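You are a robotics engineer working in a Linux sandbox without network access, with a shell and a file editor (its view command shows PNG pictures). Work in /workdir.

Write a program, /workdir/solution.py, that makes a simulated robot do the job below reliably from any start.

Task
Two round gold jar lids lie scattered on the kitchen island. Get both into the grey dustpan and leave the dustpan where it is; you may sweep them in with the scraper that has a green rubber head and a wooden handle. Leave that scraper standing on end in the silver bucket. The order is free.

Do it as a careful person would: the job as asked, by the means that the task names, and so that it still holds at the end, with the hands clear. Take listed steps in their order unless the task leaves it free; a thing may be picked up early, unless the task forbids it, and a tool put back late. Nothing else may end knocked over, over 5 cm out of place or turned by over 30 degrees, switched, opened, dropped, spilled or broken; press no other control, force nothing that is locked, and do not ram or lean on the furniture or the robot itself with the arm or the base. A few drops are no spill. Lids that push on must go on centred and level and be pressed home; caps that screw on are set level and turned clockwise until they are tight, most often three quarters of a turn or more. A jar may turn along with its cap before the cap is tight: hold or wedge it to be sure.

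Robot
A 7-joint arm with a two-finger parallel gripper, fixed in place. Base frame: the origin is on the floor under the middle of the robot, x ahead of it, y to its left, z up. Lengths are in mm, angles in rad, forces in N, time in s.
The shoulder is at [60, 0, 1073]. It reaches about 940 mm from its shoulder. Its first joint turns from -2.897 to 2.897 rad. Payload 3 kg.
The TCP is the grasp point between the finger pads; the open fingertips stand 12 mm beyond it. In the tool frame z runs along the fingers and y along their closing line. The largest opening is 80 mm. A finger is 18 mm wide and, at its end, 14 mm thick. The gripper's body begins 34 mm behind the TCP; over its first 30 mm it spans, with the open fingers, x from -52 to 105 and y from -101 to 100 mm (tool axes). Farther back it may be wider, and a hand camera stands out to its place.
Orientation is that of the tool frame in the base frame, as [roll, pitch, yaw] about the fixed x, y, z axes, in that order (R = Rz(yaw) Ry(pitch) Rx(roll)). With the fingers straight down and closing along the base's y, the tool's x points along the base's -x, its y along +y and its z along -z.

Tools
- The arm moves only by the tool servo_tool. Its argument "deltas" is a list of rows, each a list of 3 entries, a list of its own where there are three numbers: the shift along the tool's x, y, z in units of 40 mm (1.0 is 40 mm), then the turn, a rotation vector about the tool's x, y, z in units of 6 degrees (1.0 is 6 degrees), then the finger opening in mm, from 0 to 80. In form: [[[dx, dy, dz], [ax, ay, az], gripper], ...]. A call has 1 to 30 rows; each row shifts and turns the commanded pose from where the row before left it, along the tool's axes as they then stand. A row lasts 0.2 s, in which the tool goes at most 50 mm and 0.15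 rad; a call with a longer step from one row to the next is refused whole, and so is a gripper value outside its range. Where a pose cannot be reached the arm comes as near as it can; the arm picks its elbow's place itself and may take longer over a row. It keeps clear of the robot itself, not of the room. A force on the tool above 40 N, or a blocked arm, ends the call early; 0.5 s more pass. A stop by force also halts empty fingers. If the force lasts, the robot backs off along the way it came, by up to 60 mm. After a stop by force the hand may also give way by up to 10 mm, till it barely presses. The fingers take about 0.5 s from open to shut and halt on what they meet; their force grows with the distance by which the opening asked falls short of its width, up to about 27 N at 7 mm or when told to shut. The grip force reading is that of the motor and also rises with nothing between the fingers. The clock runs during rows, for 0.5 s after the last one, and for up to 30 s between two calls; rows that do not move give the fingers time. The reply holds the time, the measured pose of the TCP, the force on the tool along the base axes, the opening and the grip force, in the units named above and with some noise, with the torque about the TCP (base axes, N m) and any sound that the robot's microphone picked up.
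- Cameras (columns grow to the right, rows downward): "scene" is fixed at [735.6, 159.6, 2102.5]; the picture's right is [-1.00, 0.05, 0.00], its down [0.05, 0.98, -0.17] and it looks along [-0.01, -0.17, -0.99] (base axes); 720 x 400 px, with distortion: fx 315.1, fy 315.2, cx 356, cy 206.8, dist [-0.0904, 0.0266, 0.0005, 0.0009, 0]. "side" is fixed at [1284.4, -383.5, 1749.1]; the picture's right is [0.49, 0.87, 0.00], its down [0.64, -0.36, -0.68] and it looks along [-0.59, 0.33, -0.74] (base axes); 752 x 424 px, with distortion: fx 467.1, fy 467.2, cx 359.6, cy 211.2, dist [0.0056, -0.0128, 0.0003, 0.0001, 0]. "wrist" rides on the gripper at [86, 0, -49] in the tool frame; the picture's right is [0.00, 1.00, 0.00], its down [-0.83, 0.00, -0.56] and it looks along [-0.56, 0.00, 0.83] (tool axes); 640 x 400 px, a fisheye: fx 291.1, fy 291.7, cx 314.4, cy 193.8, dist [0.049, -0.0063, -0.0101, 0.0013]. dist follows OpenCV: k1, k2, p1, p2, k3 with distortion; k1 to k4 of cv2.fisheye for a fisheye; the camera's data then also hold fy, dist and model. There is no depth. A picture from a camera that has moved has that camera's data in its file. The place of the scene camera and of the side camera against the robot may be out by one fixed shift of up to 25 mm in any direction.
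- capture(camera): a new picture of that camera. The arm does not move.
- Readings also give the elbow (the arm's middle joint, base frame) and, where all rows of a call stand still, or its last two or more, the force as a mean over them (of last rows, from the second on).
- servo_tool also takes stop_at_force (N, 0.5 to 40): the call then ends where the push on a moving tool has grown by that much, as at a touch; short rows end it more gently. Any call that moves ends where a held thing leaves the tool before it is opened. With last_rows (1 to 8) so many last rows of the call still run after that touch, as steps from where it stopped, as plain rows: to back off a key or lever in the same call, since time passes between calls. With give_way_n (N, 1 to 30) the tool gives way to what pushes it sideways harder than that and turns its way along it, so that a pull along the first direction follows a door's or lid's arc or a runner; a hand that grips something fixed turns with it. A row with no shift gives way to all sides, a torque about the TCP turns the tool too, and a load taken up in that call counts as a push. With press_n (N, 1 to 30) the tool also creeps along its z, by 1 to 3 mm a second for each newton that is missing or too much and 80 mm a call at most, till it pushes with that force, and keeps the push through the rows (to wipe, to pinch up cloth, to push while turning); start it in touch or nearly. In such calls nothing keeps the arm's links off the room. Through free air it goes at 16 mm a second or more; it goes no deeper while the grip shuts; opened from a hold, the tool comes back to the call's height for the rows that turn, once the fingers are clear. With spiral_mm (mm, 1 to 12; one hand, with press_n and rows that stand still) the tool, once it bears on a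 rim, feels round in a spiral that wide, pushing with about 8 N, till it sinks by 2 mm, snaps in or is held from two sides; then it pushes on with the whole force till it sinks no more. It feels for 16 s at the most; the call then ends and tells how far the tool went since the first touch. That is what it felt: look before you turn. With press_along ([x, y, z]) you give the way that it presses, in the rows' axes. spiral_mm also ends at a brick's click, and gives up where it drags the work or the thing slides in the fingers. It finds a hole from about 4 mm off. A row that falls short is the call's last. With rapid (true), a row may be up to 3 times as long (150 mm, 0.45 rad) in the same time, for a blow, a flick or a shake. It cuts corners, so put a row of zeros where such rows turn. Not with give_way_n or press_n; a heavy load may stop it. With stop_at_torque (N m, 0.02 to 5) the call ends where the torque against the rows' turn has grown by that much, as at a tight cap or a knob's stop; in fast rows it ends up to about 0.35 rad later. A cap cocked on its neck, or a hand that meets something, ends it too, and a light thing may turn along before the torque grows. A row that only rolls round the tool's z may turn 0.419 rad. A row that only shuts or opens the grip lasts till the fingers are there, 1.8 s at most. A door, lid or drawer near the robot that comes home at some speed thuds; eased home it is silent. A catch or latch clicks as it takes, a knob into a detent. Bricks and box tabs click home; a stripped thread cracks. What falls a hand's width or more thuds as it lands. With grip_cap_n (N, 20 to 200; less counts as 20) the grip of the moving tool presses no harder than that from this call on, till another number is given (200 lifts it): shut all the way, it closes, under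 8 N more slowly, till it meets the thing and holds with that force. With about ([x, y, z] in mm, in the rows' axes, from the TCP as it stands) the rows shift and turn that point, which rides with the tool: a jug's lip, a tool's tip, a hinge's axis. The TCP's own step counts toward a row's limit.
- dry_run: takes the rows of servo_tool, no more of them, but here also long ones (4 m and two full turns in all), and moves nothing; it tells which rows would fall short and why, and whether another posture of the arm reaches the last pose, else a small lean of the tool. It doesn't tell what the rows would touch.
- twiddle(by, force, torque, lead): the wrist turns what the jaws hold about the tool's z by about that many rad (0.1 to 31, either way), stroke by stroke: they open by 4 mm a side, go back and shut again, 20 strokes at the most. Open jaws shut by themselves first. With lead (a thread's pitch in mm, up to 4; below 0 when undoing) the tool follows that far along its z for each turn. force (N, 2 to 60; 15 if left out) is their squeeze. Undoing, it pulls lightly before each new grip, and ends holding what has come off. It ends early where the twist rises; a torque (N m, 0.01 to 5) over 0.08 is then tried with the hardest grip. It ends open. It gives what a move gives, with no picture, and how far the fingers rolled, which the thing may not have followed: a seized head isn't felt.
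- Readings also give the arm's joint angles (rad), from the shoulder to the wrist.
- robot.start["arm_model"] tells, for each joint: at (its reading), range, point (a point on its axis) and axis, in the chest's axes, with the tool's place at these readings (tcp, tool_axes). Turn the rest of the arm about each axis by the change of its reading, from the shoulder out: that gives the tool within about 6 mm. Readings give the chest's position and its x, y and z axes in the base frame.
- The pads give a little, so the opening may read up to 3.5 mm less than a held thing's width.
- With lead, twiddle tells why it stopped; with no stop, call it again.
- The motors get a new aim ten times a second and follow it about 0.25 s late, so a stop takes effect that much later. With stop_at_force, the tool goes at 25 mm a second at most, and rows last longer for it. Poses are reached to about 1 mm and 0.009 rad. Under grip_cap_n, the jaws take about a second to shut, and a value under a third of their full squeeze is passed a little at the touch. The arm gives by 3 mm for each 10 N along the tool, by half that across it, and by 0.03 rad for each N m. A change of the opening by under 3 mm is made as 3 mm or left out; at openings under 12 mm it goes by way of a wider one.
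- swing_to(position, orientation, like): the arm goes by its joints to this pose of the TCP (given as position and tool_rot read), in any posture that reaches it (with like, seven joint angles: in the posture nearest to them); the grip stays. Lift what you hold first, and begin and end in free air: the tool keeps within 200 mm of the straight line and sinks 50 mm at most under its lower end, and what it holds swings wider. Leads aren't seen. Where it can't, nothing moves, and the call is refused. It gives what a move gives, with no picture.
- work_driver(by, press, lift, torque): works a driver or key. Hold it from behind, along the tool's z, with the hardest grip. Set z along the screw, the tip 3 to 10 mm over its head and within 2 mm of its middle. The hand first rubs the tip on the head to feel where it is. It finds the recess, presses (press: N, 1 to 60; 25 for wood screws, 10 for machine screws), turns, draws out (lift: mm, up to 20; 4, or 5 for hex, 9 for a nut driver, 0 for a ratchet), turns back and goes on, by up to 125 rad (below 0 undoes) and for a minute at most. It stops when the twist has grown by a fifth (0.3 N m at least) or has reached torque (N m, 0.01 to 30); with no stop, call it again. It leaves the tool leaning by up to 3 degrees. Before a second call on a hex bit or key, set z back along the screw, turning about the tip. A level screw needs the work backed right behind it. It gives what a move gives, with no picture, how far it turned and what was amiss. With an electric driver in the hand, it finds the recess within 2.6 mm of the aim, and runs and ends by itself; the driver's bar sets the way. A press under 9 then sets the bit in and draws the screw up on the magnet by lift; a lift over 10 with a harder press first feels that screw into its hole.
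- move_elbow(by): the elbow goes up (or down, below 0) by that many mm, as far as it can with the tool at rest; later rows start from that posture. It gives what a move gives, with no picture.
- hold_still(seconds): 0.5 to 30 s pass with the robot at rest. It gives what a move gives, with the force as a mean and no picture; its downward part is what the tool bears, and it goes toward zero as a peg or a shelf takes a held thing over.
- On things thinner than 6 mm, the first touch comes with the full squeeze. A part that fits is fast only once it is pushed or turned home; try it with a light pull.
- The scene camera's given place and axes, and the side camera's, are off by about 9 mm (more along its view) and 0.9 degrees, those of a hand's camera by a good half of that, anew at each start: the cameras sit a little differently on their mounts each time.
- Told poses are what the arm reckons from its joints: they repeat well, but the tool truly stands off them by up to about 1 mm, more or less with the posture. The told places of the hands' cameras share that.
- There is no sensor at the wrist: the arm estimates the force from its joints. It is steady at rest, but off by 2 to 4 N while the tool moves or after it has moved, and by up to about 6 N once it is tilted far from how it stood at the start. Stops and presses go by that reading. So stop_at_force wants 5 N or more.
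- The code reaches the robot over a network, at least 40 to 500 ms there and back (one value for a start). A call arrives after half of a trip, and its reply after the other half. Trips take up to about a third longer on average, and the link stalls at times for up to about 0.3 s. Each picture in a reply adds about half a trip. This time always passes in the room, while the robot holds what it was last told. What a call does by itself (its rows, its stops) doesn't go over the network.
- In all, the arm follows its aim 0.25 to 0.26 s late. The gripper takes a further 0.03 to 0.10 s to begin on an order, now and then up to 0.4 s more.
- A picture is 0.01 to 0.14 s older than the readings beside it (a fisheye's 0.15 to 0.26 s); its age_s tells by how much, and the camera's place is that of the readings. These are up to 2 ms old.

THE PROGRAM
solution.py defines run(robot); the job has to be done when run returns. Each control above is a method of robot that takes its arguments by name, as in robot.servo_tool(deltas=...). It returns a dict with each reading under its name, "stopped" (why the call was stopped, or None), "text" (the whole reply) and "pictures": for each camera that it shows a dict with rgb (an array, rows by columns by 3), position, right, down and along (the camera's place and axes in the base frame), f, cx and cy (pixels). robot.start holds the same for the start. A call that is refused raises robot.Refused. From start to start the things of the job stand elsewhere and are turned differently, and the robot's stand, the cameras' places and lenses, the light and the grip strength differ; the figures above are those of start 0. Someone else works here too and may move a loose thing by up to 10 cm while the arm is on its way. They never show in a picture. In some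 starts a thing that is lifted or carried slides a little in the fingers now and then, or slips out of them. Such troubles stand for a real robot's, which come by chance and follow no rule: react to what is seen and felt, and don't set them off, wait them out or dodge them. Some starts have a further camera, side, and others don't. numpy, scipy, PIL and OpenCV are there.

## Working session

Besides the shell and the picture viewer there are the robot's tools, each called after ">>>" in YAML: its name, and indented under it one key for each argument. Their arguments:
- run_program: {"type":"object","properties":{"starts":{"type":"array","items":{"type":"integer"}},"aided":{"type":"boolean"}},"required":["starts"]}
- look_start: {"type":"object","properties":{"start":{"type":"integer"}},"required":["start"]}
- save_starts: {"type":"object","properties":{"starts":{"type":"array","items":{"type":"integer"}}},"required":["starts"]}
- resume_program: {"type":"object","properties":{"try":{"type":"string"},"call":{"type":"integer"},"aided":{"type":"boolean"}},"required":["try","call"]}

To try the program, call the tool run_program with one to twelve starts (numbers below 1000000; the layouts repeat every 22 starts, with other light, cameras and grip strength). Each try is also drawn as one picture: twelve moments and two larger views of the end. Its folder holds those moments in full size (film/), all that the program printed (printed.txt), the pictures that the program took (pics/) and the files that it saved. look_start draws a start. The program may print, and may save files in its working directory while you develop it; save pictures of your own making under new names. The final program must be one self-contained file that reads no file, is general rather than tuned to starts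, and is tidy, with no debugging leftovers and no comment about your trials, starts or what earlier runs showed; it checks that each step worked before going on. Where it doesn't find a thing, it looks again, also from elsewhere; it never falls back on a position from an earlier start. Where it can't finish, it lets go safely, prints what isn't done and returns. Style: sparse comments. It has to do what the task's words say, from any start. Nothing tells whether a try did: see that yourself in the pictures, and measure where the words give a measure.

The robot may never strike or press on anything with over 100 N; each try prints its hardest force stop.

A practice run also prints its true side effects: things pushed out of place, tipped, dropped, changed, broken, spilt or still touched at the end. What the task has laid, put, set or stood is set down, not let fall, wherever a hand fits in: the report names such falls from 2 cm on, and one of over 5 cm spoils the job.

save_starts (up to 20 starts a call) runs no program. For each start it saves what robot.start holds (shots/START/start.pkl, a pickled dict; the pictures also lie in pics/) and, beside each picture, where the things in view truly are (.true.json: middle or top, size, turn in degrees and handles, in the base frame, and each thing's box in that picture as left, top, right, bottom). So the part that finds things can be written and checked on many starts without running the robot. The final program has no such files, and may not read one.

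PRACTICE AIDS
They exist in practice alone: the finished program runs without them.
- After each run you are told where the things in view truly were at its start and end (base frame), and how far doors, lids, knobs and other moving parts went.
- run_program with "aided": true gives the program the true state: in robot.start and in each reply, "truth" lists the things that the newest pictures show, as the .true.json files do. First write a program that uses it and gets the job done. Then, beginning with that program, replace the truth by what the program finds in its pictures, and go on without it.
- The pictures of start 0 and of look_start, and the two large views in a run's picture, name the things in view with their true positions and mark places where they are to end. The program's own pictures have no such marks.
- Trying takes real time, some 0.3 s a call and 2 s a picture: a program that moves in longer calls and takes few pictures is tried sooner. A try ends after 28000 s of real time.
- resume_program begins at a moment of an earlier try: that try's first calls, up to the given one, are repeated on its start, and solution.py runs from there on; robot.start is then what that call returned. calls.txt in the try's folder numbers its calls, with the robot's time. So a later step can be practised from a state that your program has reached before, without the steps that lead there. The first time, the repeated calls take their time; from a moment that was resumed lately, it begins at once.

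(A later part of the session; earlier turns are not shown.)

```bash
cd /workdir && cat src/b_see.py
```

```text
class View:
    """One hand-camera picture, its camera, and maps of the colours that matter."""

    def __init__(self, picture, shift=0):
        u, _, vt = np.linalg.svd(np.array([picture[k] for k in ("right", "down", "along")], float))
        self.axes = u @ vt
        self.place = np.array(picture["position"], float) + shift
        self.focal = np.array([picture["f"], picture.get("fy", picture["f"])])
        self.centre = np.array([picture["cx"], picture["cy"]])
        self.dist = np.array(picture.get("dist", np.zeros(5)), float)
        self.fisheye = picture.get("model") == "fisheye"

        rgb = cv2.GaussianBlur(np.asarray(picture["rgb"], np.float32), (0, 0), 0.8) + 4
        rows, cols = np.indices(rgb.shape[:2])
        self.hidden = self.fisheye & (np.hypot(cols - self.centre[0], rows - self.centre[1]) > 312)
        grey, peak = rgb.mean(2), rgb.max(2)
        plain = rgb[(grey >= np.percentile(grey, 55)) & (peak <= max(245, np.percentile(peak, 80)))]
        log = np.log(rgb / np.median(plain / plain[:, 1:2], 0))
        red, yellow = log[..., 0] - log[..., 1], log[..., 1] - log[..., 2]
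        self.light = log[..., 1] - np.log(np.median(plain[:, 1]))
        self.strength, self.hue = np.hypot(red, yellow), np.degrees(np.arctan2(yellow, red))
        self.gold = self.colour(78, 15, 0.5)
        self.wood = self.colour(58, 20, 0.35)
        self.green = self.colour(135, 25, 0.35)

    def colour(self, hue, width, strength):
        return ramp(self.strength, 0.08, strength) * ramp(np.abs(self.hue - hue), 1.5 * width, 0.5 * width)

    def clutter(self):
        """1 where the picture shows something else than bare counter."""
        grey = np.uint8(255 * ramp(self.light, -2, 1))
        detail = np.abs(grey.astype(float) - cv2.medianBlur(grey, 21)) * 3 / 255
        return np.max([ramp(detail, 0.08, 0.18), ramp(self.strength, 0.13, 0.25), ramp(self.light, -0.7, -1)], 0)

    def project(self, points):
        x, y, z = np.moveaxis((points - self.place) @ self.axes.T, -1, 0)
        if self.fisheye:
            r = np.hypot(x, y) + 1e-9
            t = np.minimum(np.arctan2(r, z), 1.4)
            gain = t * np.polyval([*self.dist[3::-1], 1], t * t) / r
        else:
            z = np.maximum(z, 1)
            gain = np.polyval([*self.dist[1::-1], 1], np.minimum((x * x + y * y) / z ** 2, 2.5)) / z
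        return np.stack([x * gain, y * gain], -1) * self.focal + self.centre

    def sample(self, image, points):
        """The image's values at these points; NaN where they can't be seen."""
        u, v = np.moveaxis(self.project(points), -1, 0)
        return ndimage.map_coordinates(np.where(self.hidden, np.nan, image), [v, u], order=1, cval=np.nan)

    def paint(self, canvas, corners, value):
        hull = cv2.convexHull(np.int32(16 * self.project(corners)))
        return cv2.fillConvexPoly(canvas, hull, value, shift=4)

    def hide(self, corners):
        self.hidden = self.hidden | (self.paint(np.zeros(self.hidden.shape, np.uint8), corners, 1) > 0)

    def spots(self, image, z, level, spacing):
        """Places at height z where the image exceeds the level."""
        xy = grid(*[np.arange(-800, 800, spacing)] * 2) + self.place[:2]
        xy = xy[np.linalg.norm(xy, axis=1) < 1300]
        return xy[self.sample(image, at_height(xy, z)) > level]

    def contrast(self, image, points, normals, reach):
        """How much higher the image is just inside each edge point than just outside."""
        steps = [self.sample(image, points - d * normals) - self.sample(image, points + d * normals) for d in reach]
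        return np.mean(steps, 0)

    def outline(self, image, poses, rows, reach):
        """Contrast along the silhouette of an upright-sided thing. Rows: x, y, normal's angle, height."""
        points = from_local(at_height(rows, 0), poses)
        normals = toward(poses[:, 2:3] + rows[:, 2])
        points[..., 2] += np.where(((self.place - points) * normals).sum(-1) > 0, 1, rows[:, 3])
        return self.contrast(image, points, normals, reach)


def edge(start, end, count):
    """Outline rows from start to end, each (x, y, height), with the outside on the right; mirrored in y."""
    x, y, z = np.linspace(start, end, count).T
    angle = np.full(count, np.arctan2(start[0] - end[0], end[1] - start[1]))
    return np.r_[np.c_[x, y, angle, z], np.c_[x, -y, -angle, z]]


HEAD_EDGE = np.r_[edge((132, 26, 8), (62, 19, 8), 5), edge((140, 6, 8), (140, 18, 8), 2), edge((57, 15, 8), (57, 13, 8), 1)]
HANDLE_EDGE = np.r_[edge((45, 8.5, 8), (-132, 8.5, 8), 8), edge((-140, 3, 8), (-140, 2, 8), 1)]
PAN_FRONT = edge((0, 10, 2), (0, PAN_HALF - 8, 2), 6)
PAN_SIDES = np.r_[edge((-8, PAN_HALF, 4), (-PAN_SLOPE, PAN_HALF, PAN_WALL), 6),
                  edge((-175, PAN_HALF, PAN_WALL), (-200, PAN_HALF, PAN_WALL), 2)]
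PAN_BACK = edge((-PAN_DEPTH, PAN_HALF - 12, PAN_WALL), (-PAN_DEPTH, 35, PAN_WALL), 3)
LIP_BACK = edge((-LIP, 95, 2), (-LIP, 10, 2), 4)
HEAD_SOLID = np.array([[x, side * y, z] for x, y, h in ((57, 18.5, 4), (133, 26.5, 4), (140, 21, 2.5))
                       for side in (-1, 1) for z in (-h, h)])
HANDLE_SOLID = grid((-SCRAPER_HALF, NECK), (-8.5, 8.5), (-4, 4))


def average(values, seen=1.0):
    """The mean of what can be seen, scaled down where that is less than this share."""
    return np.nansum(values, -1) / np.maximum(np.isfinite(values).sum(-1), seen * values.shape[-1])


def camera_shift(picture, tcp, R):
    """Where the hand camera truly sits against its told place (tool axes), judged by the open fingers."""
    view = View(picture)
    marks = np.array([[9, 49.5, z, 0, -1, 0] for z in (-3, 0, 3, 6, 9)] + [[x, 49.5, -5, 0, 0, 1] for x in (-7, -4, -1, 2, 5, 7)]
                     + [[9, 54.5, z, 0, 1, 0] for z in (-2, 2, 6, 9)] + [[9, y, 11, 0, 0, 1] for y in (43, 46, 48, 51, 53)])
    marks = np.r_[marks, marks * [1, -1, 1, 1, -1, 1]]
    on_dark_pad = np.tile(np.arange(20) < 11, 2)

    def score(shifts):
        steps = view.contrast(view.light, tcp + (marks[:, :3] - shifts[:, None]) @ R.T, marks[:, 3:] @ R.T, (0.5, 1.2))
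        return average(np.tanh(2 * np.where(on_dark_pad, steps, np.abs(steps))))

    return climb(score, grid(*[np.arange(-15, 15.1, 1.5)] * 3), (0.7, 0.7, 0.7))[0]


def find_lids(view):
    """A list of (x, y, radius) with their scores."""
    around = toward(np.linspace(0, 2 * np.pi, 24, endpoint=False))

    def score(lids):
        points = at_height(lids, COUNTER + 2)[:, None] + around * lids[:, 2, None, None]
        points[..., 2] += np.where(((view.place - points) * around).sum(-1) > 0, 0, LID_HEIGHT - 2)
        return average(view.contrast(view.gold, points, around, (1.5, 4, 9))) * (np.abs(lids[:, 2] - 29) < 6)

    found = []
    seeds = view.spots(view.gold, COUNTER + 8, 0.5, 6)
    while len(found) < 4:
        lid, value = climb(score, np.c_[seeds, np.full(len(seeds), 29)], (4, 4, 2), keep=2)
        if value < 0.4:
            break
        found.append((lid, value))
        seeds = seeds[np.linalg.norm(seeds - lid[:2], axis=1) > 42]
    return found


def find_scraper(view, near=None):
    """The lying scraper's middle and the direction of its head, and a score."""
    seen = 1.0 if near is None else 0.4

    def middle(heads):
        return heads - 100 * toward(heads[..., 2])

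    def score(heads):
        head = average(view.outline(view.green, middle(heads), HEAD_EDGE, (1.5, 4, 10)), seen)
        handle = average(view.outline(view.wood, middle(heads), HANDLE_EDGE, (1.5, 4, 8)), seen)
        return (head + handle) / 4 + np.minimum(head, handle) / 2 - (0 if near is None else apart(middle(heads), near) / 600)

    seeds = with_turns(view.spots(view.green * (view.light > -1.6), COUNTER + 8, 0.6, 12), 90)
    seeds = seeds[view.sample(view.wood, at_height(middle(seeds), COUNTER + 8)) > 0.3]
    if near is not None:
        seeds = np.r_[seeds, near + 100 * toward(near[2]) + grid((-10, 0, 10), (-10, 0, 10), (-0.05, 0, 0.05))]
    head, value = climb(score, seeds, (5, 5, 0.03))
    return middle(head), value


def find_pan(view, near=None):
    """The middle of the lip's front edge and the direction of the mouth, and a score."""
    def score(poses):
        parts = [np.tanh(view.outline(-view.light, poses, rows, (2, 5, 12)) / level)
                 for rows, level in ((PAN_FRONT, 0.8), (PAN_SIDES, 0.5), (PAN_BACK, 0.5), (LIP_BACK, 0.4))]
        if near is not None:
            return average(np.hstack(parts), 0.3) - apart(poses, near) / 700 - np.abs(poses[:, 2] - near[2]) / 4
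        return np.dot([0.35, 0.3, 0.1, 0.25], [average(part) for part in parts])

    if near is not None:
        return climb(score, near + grid(*[np.arange(-108, 109, 9)] * 2, np.arange(-6, 7) * 0.06), (4, 4, 0.025))
    seeds = with_turns(view.spots(-view.light, COUNTER + 2, 0.6, 14), 45)
    seeds += LIP / 2 * toward(seeds[:, 2])
    for x, y, brighter in ((20, 0, 0.5), (-80, 0, 0.1), (20, 70, 0.5), (20, -70, 0.5)):
        lip, beside = view.sample(view.light, from_local(np.array([[-LIP / 2, y, 2], [x, y, 2]]), seeds)).T
        seeds = seeds[~(beside - lip < brighter)]
    return climb(score, seeds, (6, 6, 0.05))


def find_bucket(view, near=None):
    """The bucket's middle, from the circle of its rim, and a score."""
    around = toward(np.linspace(0, 2 * np.pi, 72, endpoint=False))

    def score(places):
        rim = at_height(places, RIM_Z)[:, None] + (RIM_R - 1.5) * around
        across = np.abs(view.contrast(view.light, rim, around, (3,)))
        along = np.abs(view.contrast(view.light, rim, np.cross(UP, around), (3,)))
        edges = (across - along) / (across + along + 0.12)
        return average(edges) if near is None else average(edges, 0.3) - apart(places, near) / 700

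    seeds = view.spots(view.light, RIM_Z, -np.inf, 6) if near is None else near + grid(*[np.arange(-111, 112, 3)] * 2)
    return climb(score, seeds, (3, 3), keep=12)


def find_vase(view):
    """The middle of the green vase that holds the bouquet, and a score."""
    green = view.colour(125, 35, 0.3) * (view.light < -0.4)
    angle = np.r_[np.linspace(-1.1, 1.1, 6), np.repeat([-np.pi / 2, np.pi / 2], 4)]
    height = np.r_[np.full(6, 3), np.tile([50, 85, 120, 155], 2)]

    def score(places):
        away = view.place[:2] - places
        normals = toward(np.arctan2(away[:, 1:], away[:, :1]) + angle)
        points = at_height(places, COUNTER)[:, None] + 46 * normals + height[:, None] * UP
        steps = view.contrast(green, points, normals, (6, 16))
        return np.minimum(average(steps[:, :6]), average(steps[:, 6:])) / 2 + average(steps) / 2

    return climb(score, view.spots(green, COUNTER + 20, 0.5, 10), (5, 5))


def in_hand(points, hold):
    """Scraper points in tool axes; hold = (x, z, angle about y) of the scraper's middle."""
    return points @ turn(ACROSS, hold[2]).T + [hold[0], 0, hold[1]]


def find_held(view, tcp, R, hold):
    """How the scraper lies between the fingers, which it may have slid through and pivoted in."""
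    gain = [np.where(view.hidden, 0, weight * (2 * image - 1)) for weight, image in ((3, view.wood), (1, view.green))]

    def moved(slide, rise, pivot):
        x, _, z = turn(ACROSS, pivot) @ (in_hand(np.array([slide, 0, rise]), hold) - PINCH) + PINCH
        return np.array([x, z, hold[2] + pivot])

    def match(change):
        canvas = np.zeros(view.hidden.shape, np.uint8)
        for value, solid in ((1, HANDLE_SOLID), (2, HEAD_SOLID)):
            view.paint(canvas, tcp + in_hand(solid, moved(*change)) @ R.T, value)
        return gain[0][canvas == 1].sum() + gain[1][canvas == 2].sum() - 15 * change[1] ** 2 + 2e4 * min(change[2], 0)

    seeds = grid(np.arange(-24, 25, 6), (-2, 2), np.arange(0, 1.2, 0.07))
    change, value = climb(lambda changes: np.array([match(c) for c in changes]), seeds, (3, 1.5, 0.04), keep=3, rounds=8)
    return moved(*change), value


def find_standing(views, bucket):
    """The head of a scraper that stands on the bucket's floor and leans on its rim, and a score."""
    def axis(poses):
        foot = at_height(bucket + poses[:, :2], FLOOR_Z)
        up = at_height(bucket, RIM_Z) + (FLOOR_R + 2) * toward(poses[:, 2]) - foot
        return foot, up / np.linalg.norm(up, axis=1, keepdims=True)

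    def score(poses):
        foot, up = axis(poses)
        head = foot[:, None] + np.linspace(208, 272, 5)[:, None] * up[:, None]
        values = []
        for view in views:
            side = np.cross(head - view.place, up[:, None])
            side *= 40 / np.linalg.norm(side, axis=-1, keepdims=True)
            beside = np.fmin(view.sample(view.green, head + side), view.sample(view.green, head - side))
            values.append(average(view.sample(view.green, head) - np.nan_to_num(beside)))
        return np.sort(values, 0)[-2:].min(0) * (apart(poses, (0, 0)) < FLOOR_R - 6)

    pose, value = climb(score, with_turns(grid(*[np.arange(-60, 61, 15)] * 2), 48), (8, 8, 0.07))
    foot, up = axis(pose[None])
    return (foot + 240 * up)[0], value
```

```bash
cd /workdir && cat src/c_arm.py src/d_plan.py
```

```text
def tool_rot(yaw, tilt):
    """The hand camera faces along yaw and the fingers lean that way by tilt, which lowers the camera."""
    return turn(UP, yaw) @ turn(-ACROSS, tilt) @ np.diag([-1.0, 1, -1])


def finger_points(gap):
    side = np.array([[x, gap / 2 + y, z] for x in (-9, 9) for y, z in ((0, 12), (14, 12), (0, -5), (16, -5), (26, -20))])
    return np.r_[side, side * [1, -1, 1]]


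def blind_parts(gap):
    """The pieces of the hand that its camera sees."""
    tip = grid((-11, 11), (-1, 17), (13, -7))
    root = np.r_[grid((-12, 12), (3, 19), (-7,)), grid((-13, 13), (10, 29), (-20, -36))]
    fingers = [(part + gap / 2 * ACROSS) * [1, side, 1] for part in (tip, root) for side in (-1, 1)]
    return fingers + [grid((-40, 25), (y, y + 25), (-34,)) for y in range(-100, 100, 25)]


PALM = np.r_[grid((-35, 0, 35), np.linspace(-102, 102, 11), (-36, -68, -100)), grid((-52,), (-40, 0, 40), (-42, -70, -100)),
             grid((55, 80, 103), (-25, 0, 25), (-52, -88)), grid((70,), (-25, 25), (-42,)), grid((-25, 25), (-95, 95), (-130,))]


class Chain:
    """The arm's kinematics, for many postures at once."""

    def __init__(self, start):
        model = start["arm_model"]
        frame, origin = np.array(start["chest axes"]), np.array(start["chest position"])
        self.at, self.limits = np.array(model["at"]), np.array(model["range"]).T
        self.points = origin + np.vstack([model["point"], model["tcp"]]) @ frame
        self.axes = np.array(model["axis"]) @ frame
        self.axes /= np.linalg.norm(self.axes, axis=1, keepdims=True)
        self.tool = Rot.from_matrix((np.array(model["tool_axes"]) @ frame).T).as_matrix()
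        self.shoulder = self.points[1]

    def forward(self, q):
        R, shift = np.tile(np.eye(3), (len(q), 1, 1)), 0
        points, axes = [], []
        for point, axis, angle in zip(self.points, self.axes, (q - self.at).T):
            points.append(R @ point + shift)
            axes.append(R @ axis)
            R = R @ turn(axis, angle)
            shift = points[-1] - R @ point
        return R @ self.points[7] + shift, R @ self.tool, np.stack(points, 1), np.stack(axes, 1)

    def bearing(self, p):
        return np.arctan2(p[..., 1] - self.shoulder[1], p[..., 0] - self.shoulder[0])

    def solve(self, p, R, q=None):
        """Elbow-up postures for the poses, followed from q if given, and whether they reach them."""
        steps = 24 if q is None else 14
        if q is None:
            q = np.tile([0, 0.3, 0, 1.7, 0, 1.0, 0], (len(p), 1))
            q[:, 0] = self.bearing(p)
            middle = self.limits[:, 6].mean()
            q[:, 6] = middle + wrap(q[:, 0] - np.arctan2(-R[:, 0, 1], R[:, 1, 1]) - middle)
        q = np.broadcast_to(q, (len(p), 7))
        for k in range(steps):
            tcp, now, points, axes = self.forward(q)
            error = np.c_[(p - tcp) / 400, Rot.from_matrix(R @ now.transpose(0, 2, 1)).as_rotvec()]
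            J = np.concatenate([np.cross(axes, tcp[:, None] - points) / 400, axes], 2)
            pull = -q * (np.arange(7) == 2) * (0.5 if k < steps - 6 else 0)
            rest = error - np.einsum("nji,nj->ni", J, pull)
            step = pull + (J @ np.linalg.solve(J.transpose(0, 2, 1) @ J + 1e-3 * np.eye(6), rest[..., None]))[..., 0]
            q = np.clip(q + step / np.maximum(1, 2 * np.abs(step).max(1, keepdims=True)), *self.limits)
        return q, np.linalg.norm(error, axis=1) < 0.002

    def links(self, q):
        """Middles and radii of balls that cover the arm; the first five are those round the elbow."""
        tcp, R, points, axes = self.forward(q)
        elbow, wrist, along, side = points[:, 3], points[:, 5], axes[:, 4], axes[:, 5]
        balls = [(self.shoulder + 240 * axes[:, 2], 60), (elbow + 55 * axes[:, 3], 62), (elbow - 55 * axes[:, 3], 62)]
        balls += [(wrist - d * along, 60) for d in (340, 280, 220)]
        balls += [(wrist - d * along + 80 * side, 38) for d in (165, 110, 60)]
        balls += [(wrist + d * side, 52) for d in (0, 40, 80)]
        balls += [(tcp - d * R[..., 2], 48) for d in (130, 170, 210, 250)]
        return np.stack([b[0] for b in balls], 1), np.array([b[1] for b in balls])


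class Arm:
    """The robot's moves and readings."""

    def __init__(self, robot):
        self.robot, self.opening = robot, OPEN
        self.load = self.load_width = None
        self.read(robot.start)
        self.shifts = [camera_shift(robot.start["pictures"]["wrist"], self.p, self.R)] if self.gap > OPEN - 1 else []

    def read(self, reply):
        self.p, self.q = np.array(reply["position"], float), np.array(reply["joint angles"], float)
        self.R = Rot.from_euler("xyz", reply["tool_rot"]).as_matrix()
        self.gap, self.stopped = reply["finger_gap"], reply["stopped"]
        if self.load is not None and self.gap < self.load_width / 2:
            self.load = None
            raise Failed("it slipped out of the fingers")

    def line(self, p, R=None, step=20.0, force=None):
        """A straight move, which ends at a push of that force if one is given. Returns whether it was stopped."""
        R = self.R if R is None else R
        start, shift, twist = self.R, p - self.p, Rot.from_matrix(self.R.T @ R).as_rotvec()
        count = int(max(np.linalg.norm(shift) / step, np.linalg.norm(twist) / 0.05)) + 1
        rows = [[(shift @ start @ Rot.from_rotvec(twist * k / count).as_matrix() / count / 40).tolist(),
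                 (np.degrees(twist) / count / 6).tolist(), self.opening] for k in range(count)]
        for k in range(0, count, 30):
            self.read(self.robot.servo_tool(deltas=rows[k:k + 30], **({"stop_at_force": force} if force else {})))
            if self.stopped:
                return True
        return False

    def reach(self, p, R=None, tolerance=4.0):
        """A slow straight move that must arrive without meeting anything."""
        for force in (6, 10):
            self.line(p, R, 5, force)
            if np.linalg.norm(self.p - p) < tolerance:
                return
        raise Failed("the hand was held up on its way")

    def touch(self, p):
        """Creeps toward p until the hand or its load meets something. Returns whether it did."""
        return self.line(p, step=1.5, force=5)

    def swing(self, p, R, q):
        try:
            self.read(self.robot.swing_to(position=p.tolist(), orientation=Rot.from_matrix(R).as_euler("xyz").tolist(), like=q.tolist()))
        except self.robot.Refused:
            self.line(p, R)
        if np.linalg.norm(self.p - p) > 12:
            raise Failed("the arm was stopped on its way")

    def grip(self, opening):
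        self.opening, self.load = float(min(opening, OPEN)), None
        self.read(self.robot.servo_tool(deltas=[[[0, 0, 0], [0, 0, 0], self.opening]] * 3))

    def take(self, points, narrowest, widest):
        """Shuts the fingers on a thing that these points span."""
        self.grip(0)
        if not narrowest < self.gap < widest:
            self.grip(OPEN)
            raise Failed("the fingers did not get hold of it")
        self.load, self.load_width = (points - self.p) @ self.R, self.gap

    def look(self):
        time.sleep(0.4)
        picture = self.robot.capture(camera="wrist")["pictures"]["wrist"]
        if self.gap > OPEN - 1 and len(self.shifts) < 5:
            self.shifts.append(camera_shift(picture, self.p, self.R))
        view = View(picture, self.R @ np.median(self.shifts, 0))
        for part in blind_parts(self.gap):
            view.hide(placed(part, self.p, self.R))
        return view
def outside(*beyond):
    """Distance from a solid, given how far a point lies beyond each of its faces."""
    return np.sqrt(sum(np.maximum(b, 0) ** 2 for b in beyond)) + np.minimum(np.max(beyond, 0), 0)


def crowding(room, scale=12.0):
    """Cost of the spare distances along the last axis; infinite where one is used up."""
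    tight = np.exp(-np.maximum(room / scale, -1))
    return np.where(room < -scale / 4, np.inf, 2 * tight + 2 * tight ** 4).sum(-1)


def scraper_width(along):
    return np.where(along < NECK, 17, np.interp(along, (NECK, 133), (37, 53)))


def tip_depth(tilt):
    """How far the fingertips reach below the TCP."""
    return 12 * np.cos(tilt) + 8 * np.abs(np.sin(tilt))


SCRAPER_POINTS = np.array([[x, side * scraper_width(x) / 2, 0] for x in np.linspace(-140, 140, 15) for side in (-1, 1)])


class World:
    """What is known of the things on the counter."""
    CELL, SPAN = 5, 1200

    def __init__(self):
        self.lids = []
        self.scraper = self.head = self.pan = self.bucket = self.vase = None
        self.cells = np.zeros((2 * self.SPAN // self.CELL,) * 2)

    def map_clutter(self, views):
        points = at_height(grid(*[np.arange(-self.SPAN, self.SPAN, self.CELL)] * 2), COUNTER + 4)
        least = np.fmin.reduce([view.sample(ndimage.maximum_filter(view.clutter(), 3), points) for view in views])
        cells = np.nan_to_num(least, nan=0.5).reshape(self.cells.shape)
        if self.scraper is not None:
            cells[self.from_scraper(points).reshape(cells.shape) < 18] = 0
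        self.cells = ndimage.gaussian_filter(ndimage.maximum_filter(cells, 3), 1.5)

    def clutter(self, points):
        i, j = np.moveaxis(np.clip((points[..., :2] + self.SPAN) / self.CELL + 0.5, 0, len(self.cells) - 1).astype(int), -1, 0)
        return self.cells[i, j]

    def overhang(self, points):
        """How far points lie outside the part of the counter that the standing things span."""
        corners = [at_height(place, 0) + FLOOR_R * toward(np.arange(8) * np.pi / 4) for place in (self.bucket, self.vase) if place is not None]
        corners += [from_local(grid((0, -PAN_DEPTH), (-PAN_HALF, PAN_HALF), (0,)), self.pan)] if self.pan is not None else []
        if len(corners) < 2:
            return np.zeros(points.shape[:-1])
        sides = ConvexHull(np.concatenate(corners)[:, :2]).equations
        return np.maximum((points[..., :2] @ sides[:, :2].T + sides[:, 2]).max(-1), 0)

    def in_pan(self, lid):
        x, y, _ = to_local(at_height(lid, COUNTER), self.pan)
        return -PAN_DEPTH < x < -LIP - lid[2] + 6 and abs(y) < PAN_HALF

    def from_pan(self, points):
        x, y, _ = np.moveaxis(to_local(points, self.pan), -1, 0)
        return outside(x, -PAN_DEPTH - x, np.abs(y) - PAN_HALF)

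    def from_scraper(self, points):
        x, y, z = np.moveaxis(to_local(points, self.scraper), -1, 0)
        head = outside(NECK - x, x - SCRAPER_HALF, np.abs(y) - scraper_width(np.maximum(x, NECK)) / 2, z - SCRAPER_THICK)
        return np.minimum(head, outside(np.abs(x) - SCRAPER_HALF, np.abs(y) - 8.5, z - SCRAPER_THICK))

    def room(self, points, radius=0.0, scraper=True):
        """For each set of points (last but one axis), the spare distance to each thing."""
        z = points[..., 2]
        gaps = [np.full(z.shape, 500.0)]
        gaps += [outside(apart(points, lid) - lid[2], z - COUNTER - LID_HEIGHT - PAN_FLOOR) - 4 for lid in self.lids]
        if scraper and self.scraper is not None:
            gaps.append(self.from_scraper(points) - 4)
        if self.head is not None:
            gaps.append(np.linalg.norm(points - self.head, axis=-1) - 60)
        if self.bucket is not None:
            gaps.append(outside(apart(points, self.bucket) - np.interp(z, (COUNTER, RIM_Z), (FLOOR_R, RIM_R)), z - RIM_Z) - 8)
        if self.vase is not None:
            r = apart(points, self.vase)
            (low, high), (stem, crown) = PLANT_Z, PLANT_R
            under = ((r - stem) * (high - low) - (z - low) * (crown - stem)) / np.hypot(high - low, crown - stem)
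            gaps.append(np.minimum(r - stem, np.maximum(under, r - crown)) - 10)
        if self.pan is not None:
            x, y, h = np.moveaxis(to_local(points, self.pan), -1, 0)
            sides = outside(np.abs(np.abs(y) - PAN_HALF - 5) - 12, x, -PAN_DEPTH - x, h - PAN_WALL * ramp(-x, 0, PAN_SLOPE))
            back = outside(np.abs(x + PAN_DEPTH) - 16, np.abs(y) - PAN_HALF, h - PAN_WALL)
            handle = outside(np.abs(x + PAN_DEPTH + 65) - 65, np.abs(y) - 15, h - PAN_WALL - 7)
            gaps.append(np.min([sides, back, handle], 0) - 3)
        return np.stack([(gap - radius).min(-1) for gap in gaps], -1)


class Planner:
    """Chooses grasps, places and routes that the arm reaches and that keep clear of the things."""
    HOVER, CARRY, DETOUR = 65.0, 35.0, 4.0

    def __init__(self, chain, world):
        self.chain, self.world = chain, world

    def joint_room(self, q):
        return np.c_[q - self.chain.limits[0], self.chain.limits[1] - q, q[:, 3] - STRETCHED]

    def arm_room(self, q):
        balls, radii = self.chain.links(q)
        low = np.where(apart(balls, self.chain.shoulder) > 200, balls[..., 2] - radii, np.inf)
        stools = low[:, :5] - STOOL_TOP + np.maximum(150 - self.world.overhang(balls[:, :5]), 0) / 2
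        return np.c_[self.world.room(balls, radii), stools.min(1), low.min(1) - COUNTER - 30]

    def rate(self, p, R, gap, cost=0.0, load=None, scraper=True):
        """Costs and postures of candidate paths, each a few poses of the tool (axis 1)."""
        R = np.broadcast_to(R[:, None] if R.ndim == 3 else R, p.shape + (3,))
        hand = placed(np.vstack([PALM, finger_points(gap)] + ([] if load is None else [load])), p, R)
        cost = cost + crowding(hand[:, :, :len(PALM), 2].min((1, 2))[:, None] - COUNTER - 4)
        hand = hand.reshape(len(p), -1, 3)
        cost = cost + crowding(self.world.room(hand, scraper=scraper))
        q, strain = np.zeros(p.shape[:2] + (7,)), np.zeros(len(p))
        for k in range(p.shape[1]):
            live = np.flatnonzero(np.isfinite(cost + strain))
            if len(live):
                q[live, k], reached = self.chain.solve(p[live, k], R[live, k], q[live, k - 1] if k else None)
                here = crowding(self.joint_room(q[live, k]) - 0.06, 0.12) / 2 + crowding(self.arm_room(q[live, k]))
                strain[live] = np.maximum(strain[live], np.where(reached, here, np.inf))
        return cost + strain, q

    def landing(self, p, R):
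        """Cost of whatever lies under the lowest parts of the open hand."""
        hand = placed(np.r_[PALM, finger_points(OPEN)], p, R)
        return 2 * (self.world.clutter(hand) * ramp(hand[..., 2], COUNTER + 26, COUNTER + 14)).max(-1)

    def route(self, start, goal, gap, load=None):
        """Postures that lead from start to goal, by way of raised and drawn-in ones where needed."""
        ends = np.array([start, goal])
        p, R, _, _ = self.chain.forward(ends)
        nodes = [ends]
        for lift, inward in ((35, 0), (80, 0), (80, 100), (170, 0), (170, 100), (270, 60), (270, 180), (380, 160), (0, 170)):
            q, reached = self.chain.solve(p + lift * UP - inward * toward(self.chain.bearing(p)), R, ends)
            nodes.append(q[reached & (self.joint_room(q).min(1) > 0.1)])
        nodes = np.concatenate(nodes)
        blends = np.random.default_rng(0).integers(len(nodes), size=(10, 2))
        nodes = np.r_[nodes, nodes[blends].mean(1)]

        i, j = np.triu_indices(len(nodes), 1)
        q = np.linspace(nodes[i], nodes[j], 20, axis=1).reshape(-1, 7)
        p, R, _, _ = self.chain.forward(q)
        hand = placed(np.vstack([PALM, finger_points(gap)] + ([] if load is None else [load])), p, R)
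        room = np.c_[self.world.room(hand), self.arm_room(q), hand[..., 2].min(1) - COUNTER - 10]
        danger = 4 * np.exp(-np.maximum(room, -30) / 18).sum(1)
        if load is not None:
            middle = placed(load, p, R).mean(1)
            danger += self.world.overhang(middle) / 20 + (middle[:, 2] - COUNTER) / 100
        room = room.reshape(len(i), 20, -1)
        allowed = np.minimum(np.minimum(room[0, 0], room[0, -1]) - 3, 0)
        length = np.linalg.norm((nodes[i] - nodes[j]) * [1, 1, 1, 0.8, 0.4, 0.4, 0.2], axis=1)
        usable = (room >= allowed).all((1, 2))
        costs = np.zeros((len(nodes),) * 2)
        costs[i, j] = usable * (0.15 + length * (1 + danger.reshape(len(i), -1).mean(1)))
        total, previous = dijkstra(costs, directed=False, indices=1, return_predecessors=True)
        if np.isinf(total[0]):
            raise Failed("there is no clear way for the arm")
        way = [0]
        while way[-1] != 1:
            way.append(previous[way[-1]])
        return nodes[way]

    def lid_grasps(self, lid):
        yaw, tilt = grid(np.arange(24) * np.pi / 12, (0, -0.2, -0.4, -0.6, -0.75, 0.25)).T
        R = tool_rot(yaw, tilt)
        p = at_height(lid[:2] - (R @ PINCH)[:, :2], COUNTER + 4.5 + tip_depth(tilt))
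        path = p[:, None] + np.outer((self.HOVER, self.CARRY, 0), UP)
        cost, q = self.rate(path, R, OPEN, self.landing(p, R) + 1.5 * np.abs(tilt))
        return Choices(cost, path, R, q, yaw=yaw, tilt=tilt)

    def lid_places(self, radius, tilt, height):
        """Ways in through the pan's mouth and down onto its floor; height is that of the TCP over the lid's foot."""
        pan = self.world.pan
        x, y, yaw = grid((-95, -115, -135, -155), np.arange(-66, 67, 22), pan[2] + np.arange(16) * np.pi / 8).T
        R = tool_rot(yaw, tilt)
        spots = np.stack([np.c_[np.full(len(x), 20), y, np.full(len(x), self.CARRY)], np.c_[x / 2, y, np.full(len(x), self.CARRY)],
                          np.c_[x, y, np.full(len(x), self.CARRY)], np.c_[x, y, np.full(len(x), PAN_FLOOR)]], 1)
        path = from_local(spots.reshape(-1, 3), pan).reshape(spots.shape) + height * UP - ((R @ PINCH) * [1, 1, 0])[:, None]
        rim = radius * toward(np.arange(12) * np.pi / 6)
        load = (rim - height * UP) @ tool_rot(0, tilt) + (tool_rot(0, tilt) @ PINCH * [1, 1, 0]) @ tool_rot(0, tilt)
        cost = ((x + 130) / 35) ** 2 + ((np.abs(y) - 44) / 35) ** 2 + 0.6 * (1 + np.cos(yaw - pan[2]))
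        cost, q = self.rate(path, R, 2 * radius + 12, cost, load)
        return Choices(cost, path, R, q, yaw=yaw)

    def lid_moves(self, lid):
        """Grasps rated also by how well the lid is then set down, as the fingers keep their tilt."""
        grasps = self.lid_grasps(lid)
        for tilt in np.unique(grasps.fields["tilt"][np.isfinite(grasps.cost)]):
            places = self.lid_places(lid[2], tilt, 4.5 + tip_depth(tilt))
            same = grasps.fields["tilt"] == tilt
            twist = np.abs(grasps.q[same, 0, 6, None] - places.q[:, 0, 6])
            grasps.cost[same] += (places.cost + 0.3 * twist).min(1)
        return grasps

    def pinches(self, poses, along, flip, tilt, cost=0.0):
        """Paths down to where the open fingers stand on the counter, either side of that point of the scraper."""
        R = tool_rot(poses[..., 2] + flip, tilt)
        p = at_height(at_height(poses, 0) + along[:, None] * toward(poses[..., 2]) - R @ PINCH, COUNTER + 1 + tip_depth(tilt))
        path = p[:, None] + np.outer((self.HOVER, self.CARRY, 0), UP)
        cost, q = self.rate(path, R, OPEN, cost + self.landing(p, R), scraper=False)
        return Choices(cost, path, R, q, along=along, flip=np.broadcast_to(flip, len(p)), tilt=tilt)

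    def head_grasps(self, poses):
        """For each pose, grasps by the head with the handle pointing away from the camera."""
        k, along, tilt = grid(np.arange(len(poses)), (100, 112), (0.2, 0.35, 0.5)).T
        return self.pinches(poses[k.astype(int)], along, np.pi, tilt, (along - 100) / 24 + ((tilt - 0.3) / 0.2) ** 2)

    def any_grasps(self, poses):
        """For each pose, grasps that serve to lay the scraper elsewhere."""
        k, along, flip, tilt = grid(np.arange(len(poses)), (115, 90, 35, 5, -25), (0, np.pi), (-0.8, -0.6, -0.4, -0.2, 0, 0.25, 0.45)).T
        return self.pinches(poses[k.astype(int)], along, flip, tilt, self.DETOUR + np.abs(along - 50) / 50 + np.abs(tilt))

    def sweep(self, poses):
        """Cost of the scraper's lying at each pose."""
        outline = from_local(SCRAPER_POINTS, poses)
        room = np.c_[self.world.room(outline, scraper=False), self.world.from_pan(outline).min(-1) - 5]
        return crowding(room) + 6 * self.world.clutter(outline).max(-1) + self.world.overhang(outline).max(-1) / 5

    def rests(self, pose, grasp):
        """Bare places on the counter where the held scraper can be laid and then taken by its head."""
        reach, bearing = grid(np.arange(480, 830, 30), self.chain.bearing(pose) + np.arange(-14, 15) * 0.045).T
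        heads = with_turns((self.chain.shoulder + reach[:, None] * toward(bearing))[:, :2], 24)
        poses = heads - 105 * toward(heads[:, 2])
        cost = self.sweep(poses) + apart(poses, pose) / 300 + np.abs(wrap(poses[:, 2] - pose[2])) / 3
        cost += np.abs(wrap(poses[:, 2] + np.pi - self.chain.bearing(heads))) / 2
        keep = np.argsort(cost)[:600]
        poses, same = poses[keep], np.ones(len(keep))
        cost = cost[keep] + 1.5 * self.head_grasps(poses).cost.reshape(len(poses), -1).min(1)
        return self.pinches(poses, grasp.along * same, grasp.flip, grasp.tilt * same, cost)

    def drags(self):
        """Paths on which the shut fingers press on the scraper and draw it to where it can be grasped."""
        pose = self.world.scraper
        way, length = grid(np.arange(24) * np.pi / 12, (40, 65, 90, 120, 150)).T
        shifts = length[:, None] * toward(way)
        value = self.DETOUR + length / 100 + sum(self.sweep(pose + part * shifts) for part in (0.4, 0.7, 1, 1)) / 3
        value += np.min([grasps(pose + shifts).cost.reshape(len(shifts), -1).min(1) for grasps in (self.head_grasps, self.any_grasps)], 0)

        along, yaw, tilt, roll = grid((115, 95, 75, 30, -10), np.arange(24) * np.pi / 12, np.arange(-0.8, 0.55, 0.13), np.arange(-2, 3) * 0.13).T
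        R = tool_rot(yaw, tilt) @ turn(np.array([1.0, 0, 0]), roll)
        tips = placed(grid((-9, 9), (-14, 14), (12,)), np.zeros(3), R)
        depth = -tips[..., 2]
        weight = np.exp((depth - depth.max(1, keepdims=True)) / 1.5)
        contact = (tips * weight[..., None]).sum(1) / weight.sum(1, keepdims=True)
        p = at_height(at_height(pose, 0) + along[:, None] * toward(pose[2]) - contact, COUNTER + SCRAPER_THICK + depth.max(1))
        lean = np.abs(tilt) + 3 * np.abs(roll)
        first = self.rate(p[:, None], R, 0, lean, scraper=False)[0]

        k, j = grid(np.argsort(first)[:60], np.argsort(value)[:25]).astype(int).T
        path = p[k, None] + np.array([0, 0, 0.5, 1, 1])[:, None] * shifts[j, None] + np.outer((50, 0, 0, 0, 50), UP)
        cost, q = self.rate(path, R[k], 0, value[j] + lean[k], scraper=False)
        return Choices(cost, path, R[k], q, along=along[k])

    def insertions(self, hold):
        """Paths down into the bucket, over onto its rim, and away from the released scraper."""
        bucket = self.world.bucket
        rest = np.arctan2(FLOOR_R, RIM_Z - FLOOR_Z)
        aside, entry, lean = grid(np.arange(-15, 16) * 0.1, (0, 0.12, 0.24), rest * np.array([1, 0.75, 0.5, 0.25, 0, -0.75, -1])).T
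        yaw = self.chain.bearing(bucket) + np.pi + aside
        leans = np.c_[entry, entry, entry, lean, lean, lean]
        up = np.tan(leans)[..., None] * toward(yaw)[:, None] + UP
        foot = at_height(bucket, FLOOR_Z) + np.array([RIM_Z - FLOOR_Z + 35, 110, 18, 18, 0, 80])[:, None] * up
        R = tool_rot(yaw[:, None], hold[2] - np.pi / 2 - leans)
        path = foot - R @ in_hand(np.array([-SCRAPER_HALF, 0, 0]), hold)
        cost, q = self.rate(path, R, OPEN, 8 * (1 - np.abs(lean) / rest) + 2 * entry + np.abs(aside) / 3 + np.cos(2 * (yaw - self.world.pan[2])) ** 2)
        return Choices(cost, path, R, q)


def held_as(pose, p, R):
    """The hold (see in_hand) on a scraper that lies at this pose, with its head toward the camera."""
    x, _, z = (at_height(pose, COUNTER + SCRAPER_THICK / 2) - p) @ R
    ahead = toward(pose[2]) @ R
    return np.array([x, z, np.arctan2(-ahead[2], ahead[0])])


class Choices:
    """Candidate paths with their costs, tool orientations, postures and further fields."""

    def __init__(self, cost, path, R, q, **extra):
        self.cost, self.q = cost, q
        self.fields = dict(extra, cost=cost, path=path, q=q, R=np.broadcast_to(R[:, None] if R.ndim == 3 else R, path.shape + (3,)))

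    def best(self, near=None):
        cost = self.cost + (0 if near is None else 6 * np.abs(self.q[:, 0] - near).max(1))
        if np.isinf(cost.min()):
            raise Failed("the arm has no room for its next move")
        return SimpleNamespace(**{name: values[cost.argmin()] for name, values in self.fields.items()})
```

```bash
cd /workdir && cat src/e_job.py
```

```text
class Job:
    """Looks, does the next thing that is undone, and looks again."""
    ROUNDS = 16
    # bearing from the middle of the work, distance from the shoulder, height, tilt
    LOOKOUTS = ((0, 400, 1300, 0.1), (-0.15, 550, 1290, 0.3), (-0.35, 500, 1320, 0.3), (0.15, 500, 1290, 0.25),
                (0, 620, 1340, 0), (0.5, 400, 1300, 0.1), (-0.8, 450, 1300, 0.1), (0.9, 400, 1300, 0.1))
    FINDERS = (("pan", find_pan, 0.65), ("bucket", find_bucket, 0.38), ("vase", find_vase, 0.36), ("scraper", find_scraper, 0.45))

    def __init__(self, robot):
        self.arm, self.world, self.chain = Arm(robot), World(), Chain(robot.start)
        self.plan = Planner(self.chain, self.world)
        scene = View(robot.start["pictures"]["scene"])
        self.bearing = self.chain.bearing(scene.place + scene.axes[2] * (COUNTER - scene.place[2]) / scene.axes[2, 2])
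        self.grasp, self.doubted = None, set()

    def travel(self, goal):
        way = self.plan.route(self.arm.q, goal, self.arm.gap, self.arm.load)
        for start, end in zip(way, way[1:]):
            hops = int(np.abs((end - start) * [1, 1, 1, 1, 0.6, 0.6, 0.3]).max() / 0.45) + 1
            postures = np.linspace(start, end, hops + 1)[1:]
            for p, R, q in zip(*self.chain.forward(postures)[:2], postures):
                self.arm.swing(p, R, q)

    def lookouts(self):
        for aside, distance, z, tilt in self.LOOKOUTS:
            yaw = np.array([self.bearing + aside])
            p = at_height(self.chain.shoulder + distance * toward(yaw), z)
            cost, q = self.plan.rate(p[:, None], tool_rot(yaw, tilt), OPEN)
            if cost[0] < 4:
                try:
                    self.travel(q[0, 0])
                except Failed:
                    continue
                yield self.arm.look()

    def survey(self):
        """Looks from one place after another until all things are found."""
        world, views, scores, sightings = self.world, [], {}, []
        earlier = dict(vars(world))
        for view in self.lookouts():
            views.append(view)
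            for name, finder, enough in self.FINDERS:
                pose, score = finder(view)
                if score > scores.get(name, enough):
                    unmoved = earlier[name] is not None and apart(pose, earlier[name]) < 10 and np.all(np.abs(wrap(pose - earlier[name])[2:]) < 0.04)
                    scores[name] = score
                    setattr(world, name, earlier[name] if unmoved else pose)
            sightings += [(score - apart(lid, view.place) / 2000, lid) for lid, score in find_lids(view)]
            world.lids = []
            for _, lid in sorted(sightings, key=lambda sighting: -sighting[0]):
                if len(world.lids) < 2 and all(apart(lid, other) > 35 for other in world.lids):
                    world.lids.append(lid)
            if len(views) > 1 and "bucket" in scores:
                head, score = find_standing(views, world.bucket)
                if score > max(0.5, scores.get("scraper", 0)):
                    scores["head"], world.head = score, head
                if len(world.lids) == 2 and {"pan", "vase"} <= set(scores) and {"scraper", "head"} & set(scores):
                    break
        if not views:
            raise Failed("no place to look from")
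        world.head = world.head if "head" in scores else None
        world.scraper = world.scraper if "scraper" in scores and "head" not in scores else None
        world.map_clutter(views)

    def loose_lids(self):
        return [k for k, lid in enumerate(self.world.lids) if self.world.pan is None or not self.world.in_pan(lid)]

    def undone(self):
        missing = 2 - len(self.world.lids) + len(self.loose_lids())
        return [f"{missing} of the lids not seen in the dustpan"] * (missing > 0) + ["scraper not seen standing in the bucket"] * (self.world.head is None)

    def approach(self, choices, check):
        """Goes to the start of the best move, looks from there and plans anew, until the move starts where the hand is."""
        arm = self.arm
        move = choices().best()
        for _ in range(4):
            self.travel(move.q[0])
            check(arm.look())
            move = choices().best(arm.q)
            if np.linalg.norm(move.path[0] - arm.p) < 25 and np.abs(move.q[0] - arm.q).max() < 0.3:
                arm.line(move.path[0], move.R[0], 10)
                return move
        raise Failed("the things keep changing their places")

    def confirm(self, name, finder, view):
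        """Follows a container that was moved. One that can't be made out is looked for afresh, once."""
        known = getattr(self.world, name)
        pose, score = finder(view, known)
        if score < 0.42 and name not in self.doubted:
            self.doubted.add(name)
            raise Failed(f"the {name} is not seen where it stood")
        if score >= 0.42 and apart(pose, known) > 22:
            setattr(self.world, name, pose)

    def move_lid(self, k):
        arm, world, plan = self.arm, self.world, self.plan

        def check_lid(view):
            seen = [lid for lid, _ in find_lids(view) if apart(lid, world.lids[k]) < 20]
            if not seen:
                raise Failed("the lid is no longer where it lay")
            world.lids[k] = seen[0]

        def check_pan(view):
            view.hide(placed(arm.load, arm.p, arm.R))
            self.confirm("pan", find_pan, view)

        grasp = self.grasp = self.approach(lambda: plan.lid_moves(world.lids[k]), check_lid)
        arm.reach(grasp.path[2], grasp.R[2])
        radius = world.lids[k][2]
        rim = at_height(world.lids[k], COUNTER) + radius * toward(np.arange(12) * np.pi / 6)
        arm.take(np.r_[rim, rim + LID_HEIGHT * UP], 2 * radius - 9, 2 * radius + 7)
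        del world.lids[k]
        arm.line(grasp.path[1], grasp.R[1], 10)

        place = self.approach(lambda: plan.lid_places(radius, grasp.tilt, grasp.path[2, 2] - COUNTER), check_pan)
        arm.reach(place.path[2], place.R[2])
        arm.touch(place.path[3] - 7 * UP)
        arm.line(arm.p + UP)
        arm.grip(arm.gap + 14)
        world.lids.append(np.r_[(arm.p + arm.R @ PINCH)[:2], radius])
        arm.line(place.path[2] + 45 * UP, place.R[2], 10)
        arm.grip(OPEN)

    def check_scraper(self, view):
        pose, score = find_scraper(view, self.world.scraper)
        if score < 0.35 or apart(pose, self.world.scraper) > 25 or abs(wrap(pose[2] - self.world.scraper[2])) > 0.2:
            raise Failed("the scraper is no longer where it lay")
        self.world.scraper = pose

    def pinch(self, grasps):
        """Takes the scraper off the counter and lifts it. Returns how it lay, and where the hand was."""
        arm, world = self.arm, self.world
        grasp = self.grasp = self.approach(lambda: grasps(world.scraper[None]), self.check_scraper)
        arm.reach(grasp.path[2] + 5 * UP, grasp.R[2], 3)
        arm.touch(grasp.path[2] - 6 * UP)
        arm.line(arm.p + 2 * UP)
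        pose, width = world.scraper, scraper_width(grasp.along)
        arm.take(from_local(SCRAPER_POINTS, pose), width - 9, width + 8)
        world.scraper, p = None, arm.p
        arm.line(grasp.path[0], grasp.R[0], 8)
        return pose, p

    def drag(self):
        arm = self.arm
        move = self.approach(self.plan.drags, self.check_scraper)
        arm.grip(0)
        arm.reach(move.path[1] + 7 * UP, move.R[1])
        if not arm.touch(move.path[1] - 7 * UP):
            raise Failed("the fingers did not meet the scraper")
        arm.line(arm.p - 2.5 * UP)
        start = arm.p
        arm.line(start + move.path[3] - move.path[1] - 2 * UP, move.R[3], 6, 25)
        self.world.scraper = self.world.scraper + at_height(arm.p - start, 0)
        arm.line(arm.p + 50 * UP, step=10)
        arm.grip(OPEN)

    def lay_elsewhere(self):
        arm = self.arm
        pose, p = self.pinch(self.plan.any_grasps)
        rest = self.plan.rests(pose, self.grasp).best()
        self.travel(rest.q[0])
        arm.reach(at_height(rest.path[2], p[2] + 8), rest.R[2])
        arm.touch(at_height(rest.path[2], p[2] - 1))
        arm.grip(OPEN)
        arm.line(rest.path[0], rest.R[0], 10)

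    def stand_in_bucket(self):
        arm, world = self.arm, self.world
        hold = first_hold = held_as(*self.pinch(self.plan.head_grasps), self.grasp.R[2])

        def check_hold(view):
            nonlocal hold
            hold, _ = find_held(view, arm.p, arm.R, first_hold)
            arm.load = np.r_[in_hand(SCRAPER_POINTS, hold), in_hand(SCRAPER_POINTS[:2], hold) + [0, 0, 20]]

        def check_bucket(view):
            check_hold(view)
            for solid in (HEAD_SOLID, HANDLE_SOLID):
                view.hide(placed(in_hand(solid * [1, 1.1, 1.3], hold), arm.p, arm.R))
            self.confirm("bucket", find_bucket, view)

        check_hold(arm.look())
        entry = self.approach(lambda: self.plan.insertions(hold), check_bucket)
        for p, R in zip(entry.path[1:4], entry.R[1:4]):
            arm.reach(p, R)
        down = entry.path[4] - entry.path[3]
        arm.touch(entry.path[4] + 1.2 * down)
        arm.line(arm.p - down / 15)
        arm.grip(OPEN)
        world.head = arm.p
        arm.line(entry.path[5], entry.R[5], 10)

    def work_on_scraper(self):
        poses = self.world.scraper[None]
        costs = {self.stand_in_bucket: self.plan.head_grasps(poses).cost.min(), self.lay_elsewhere: self.plan.any_grasps(poses).cost.min()}
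        if min(costs.values()) > 8:
            costs[self.drag] = self.plan.drags().cost.min()
        min(costs, key=costs.get)()

    def let_go(self):
        """Puts what is held back where it was taken from, and draws the open hand up."""
        arm = self.arm
        try:
            if arm.load is not None:
                self.travel(self.grasp.q[0])
                arm.line(self.grasp.path[2] + 8 * UP, self.grasp.R[2], 5, 5) or arm.touch(self.grasp.path[2] - 3 * UP)
        except Failed:
            if arm.load is not None:
                arm.line(at_height(arm.p, COUNTER), step=5, force=5)
        if arm.load is not None:
            arm.grip(arm.gap + 14)
        if arm.p[2] < COUNTER + 80:
            arm.line(at_height(arm.p, COUNTER + 80), step=10, force=10)
        arm.grip(OPEN)

    def finish(self):
        world = self.world
        for _ in range(self.ROUNDS):
            try:
                self.survey()
                if not self.undone():
                    return
                if self.loose_lids() and world.pan is not None:
                    self.move_lid(min(self.loose_lids(), key=lambda k: apart(world.lids[k], world.pan)))
                elif all(thing is not None for thing in (world.scraper, world.bucket, world.pan)):
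                    self.work_on_scraper()
            except Failed as trouble:
                print(f"Trying again: {trouble}.")
                self.let_go()


def run(robot):
    job = Job(robot)
    job.finish()
    print("Not done: " + "; ".join(job.undone()) + "." if job.undone() else "Both lids lie in the dustpan and the scraper stands in the bucket.")
```

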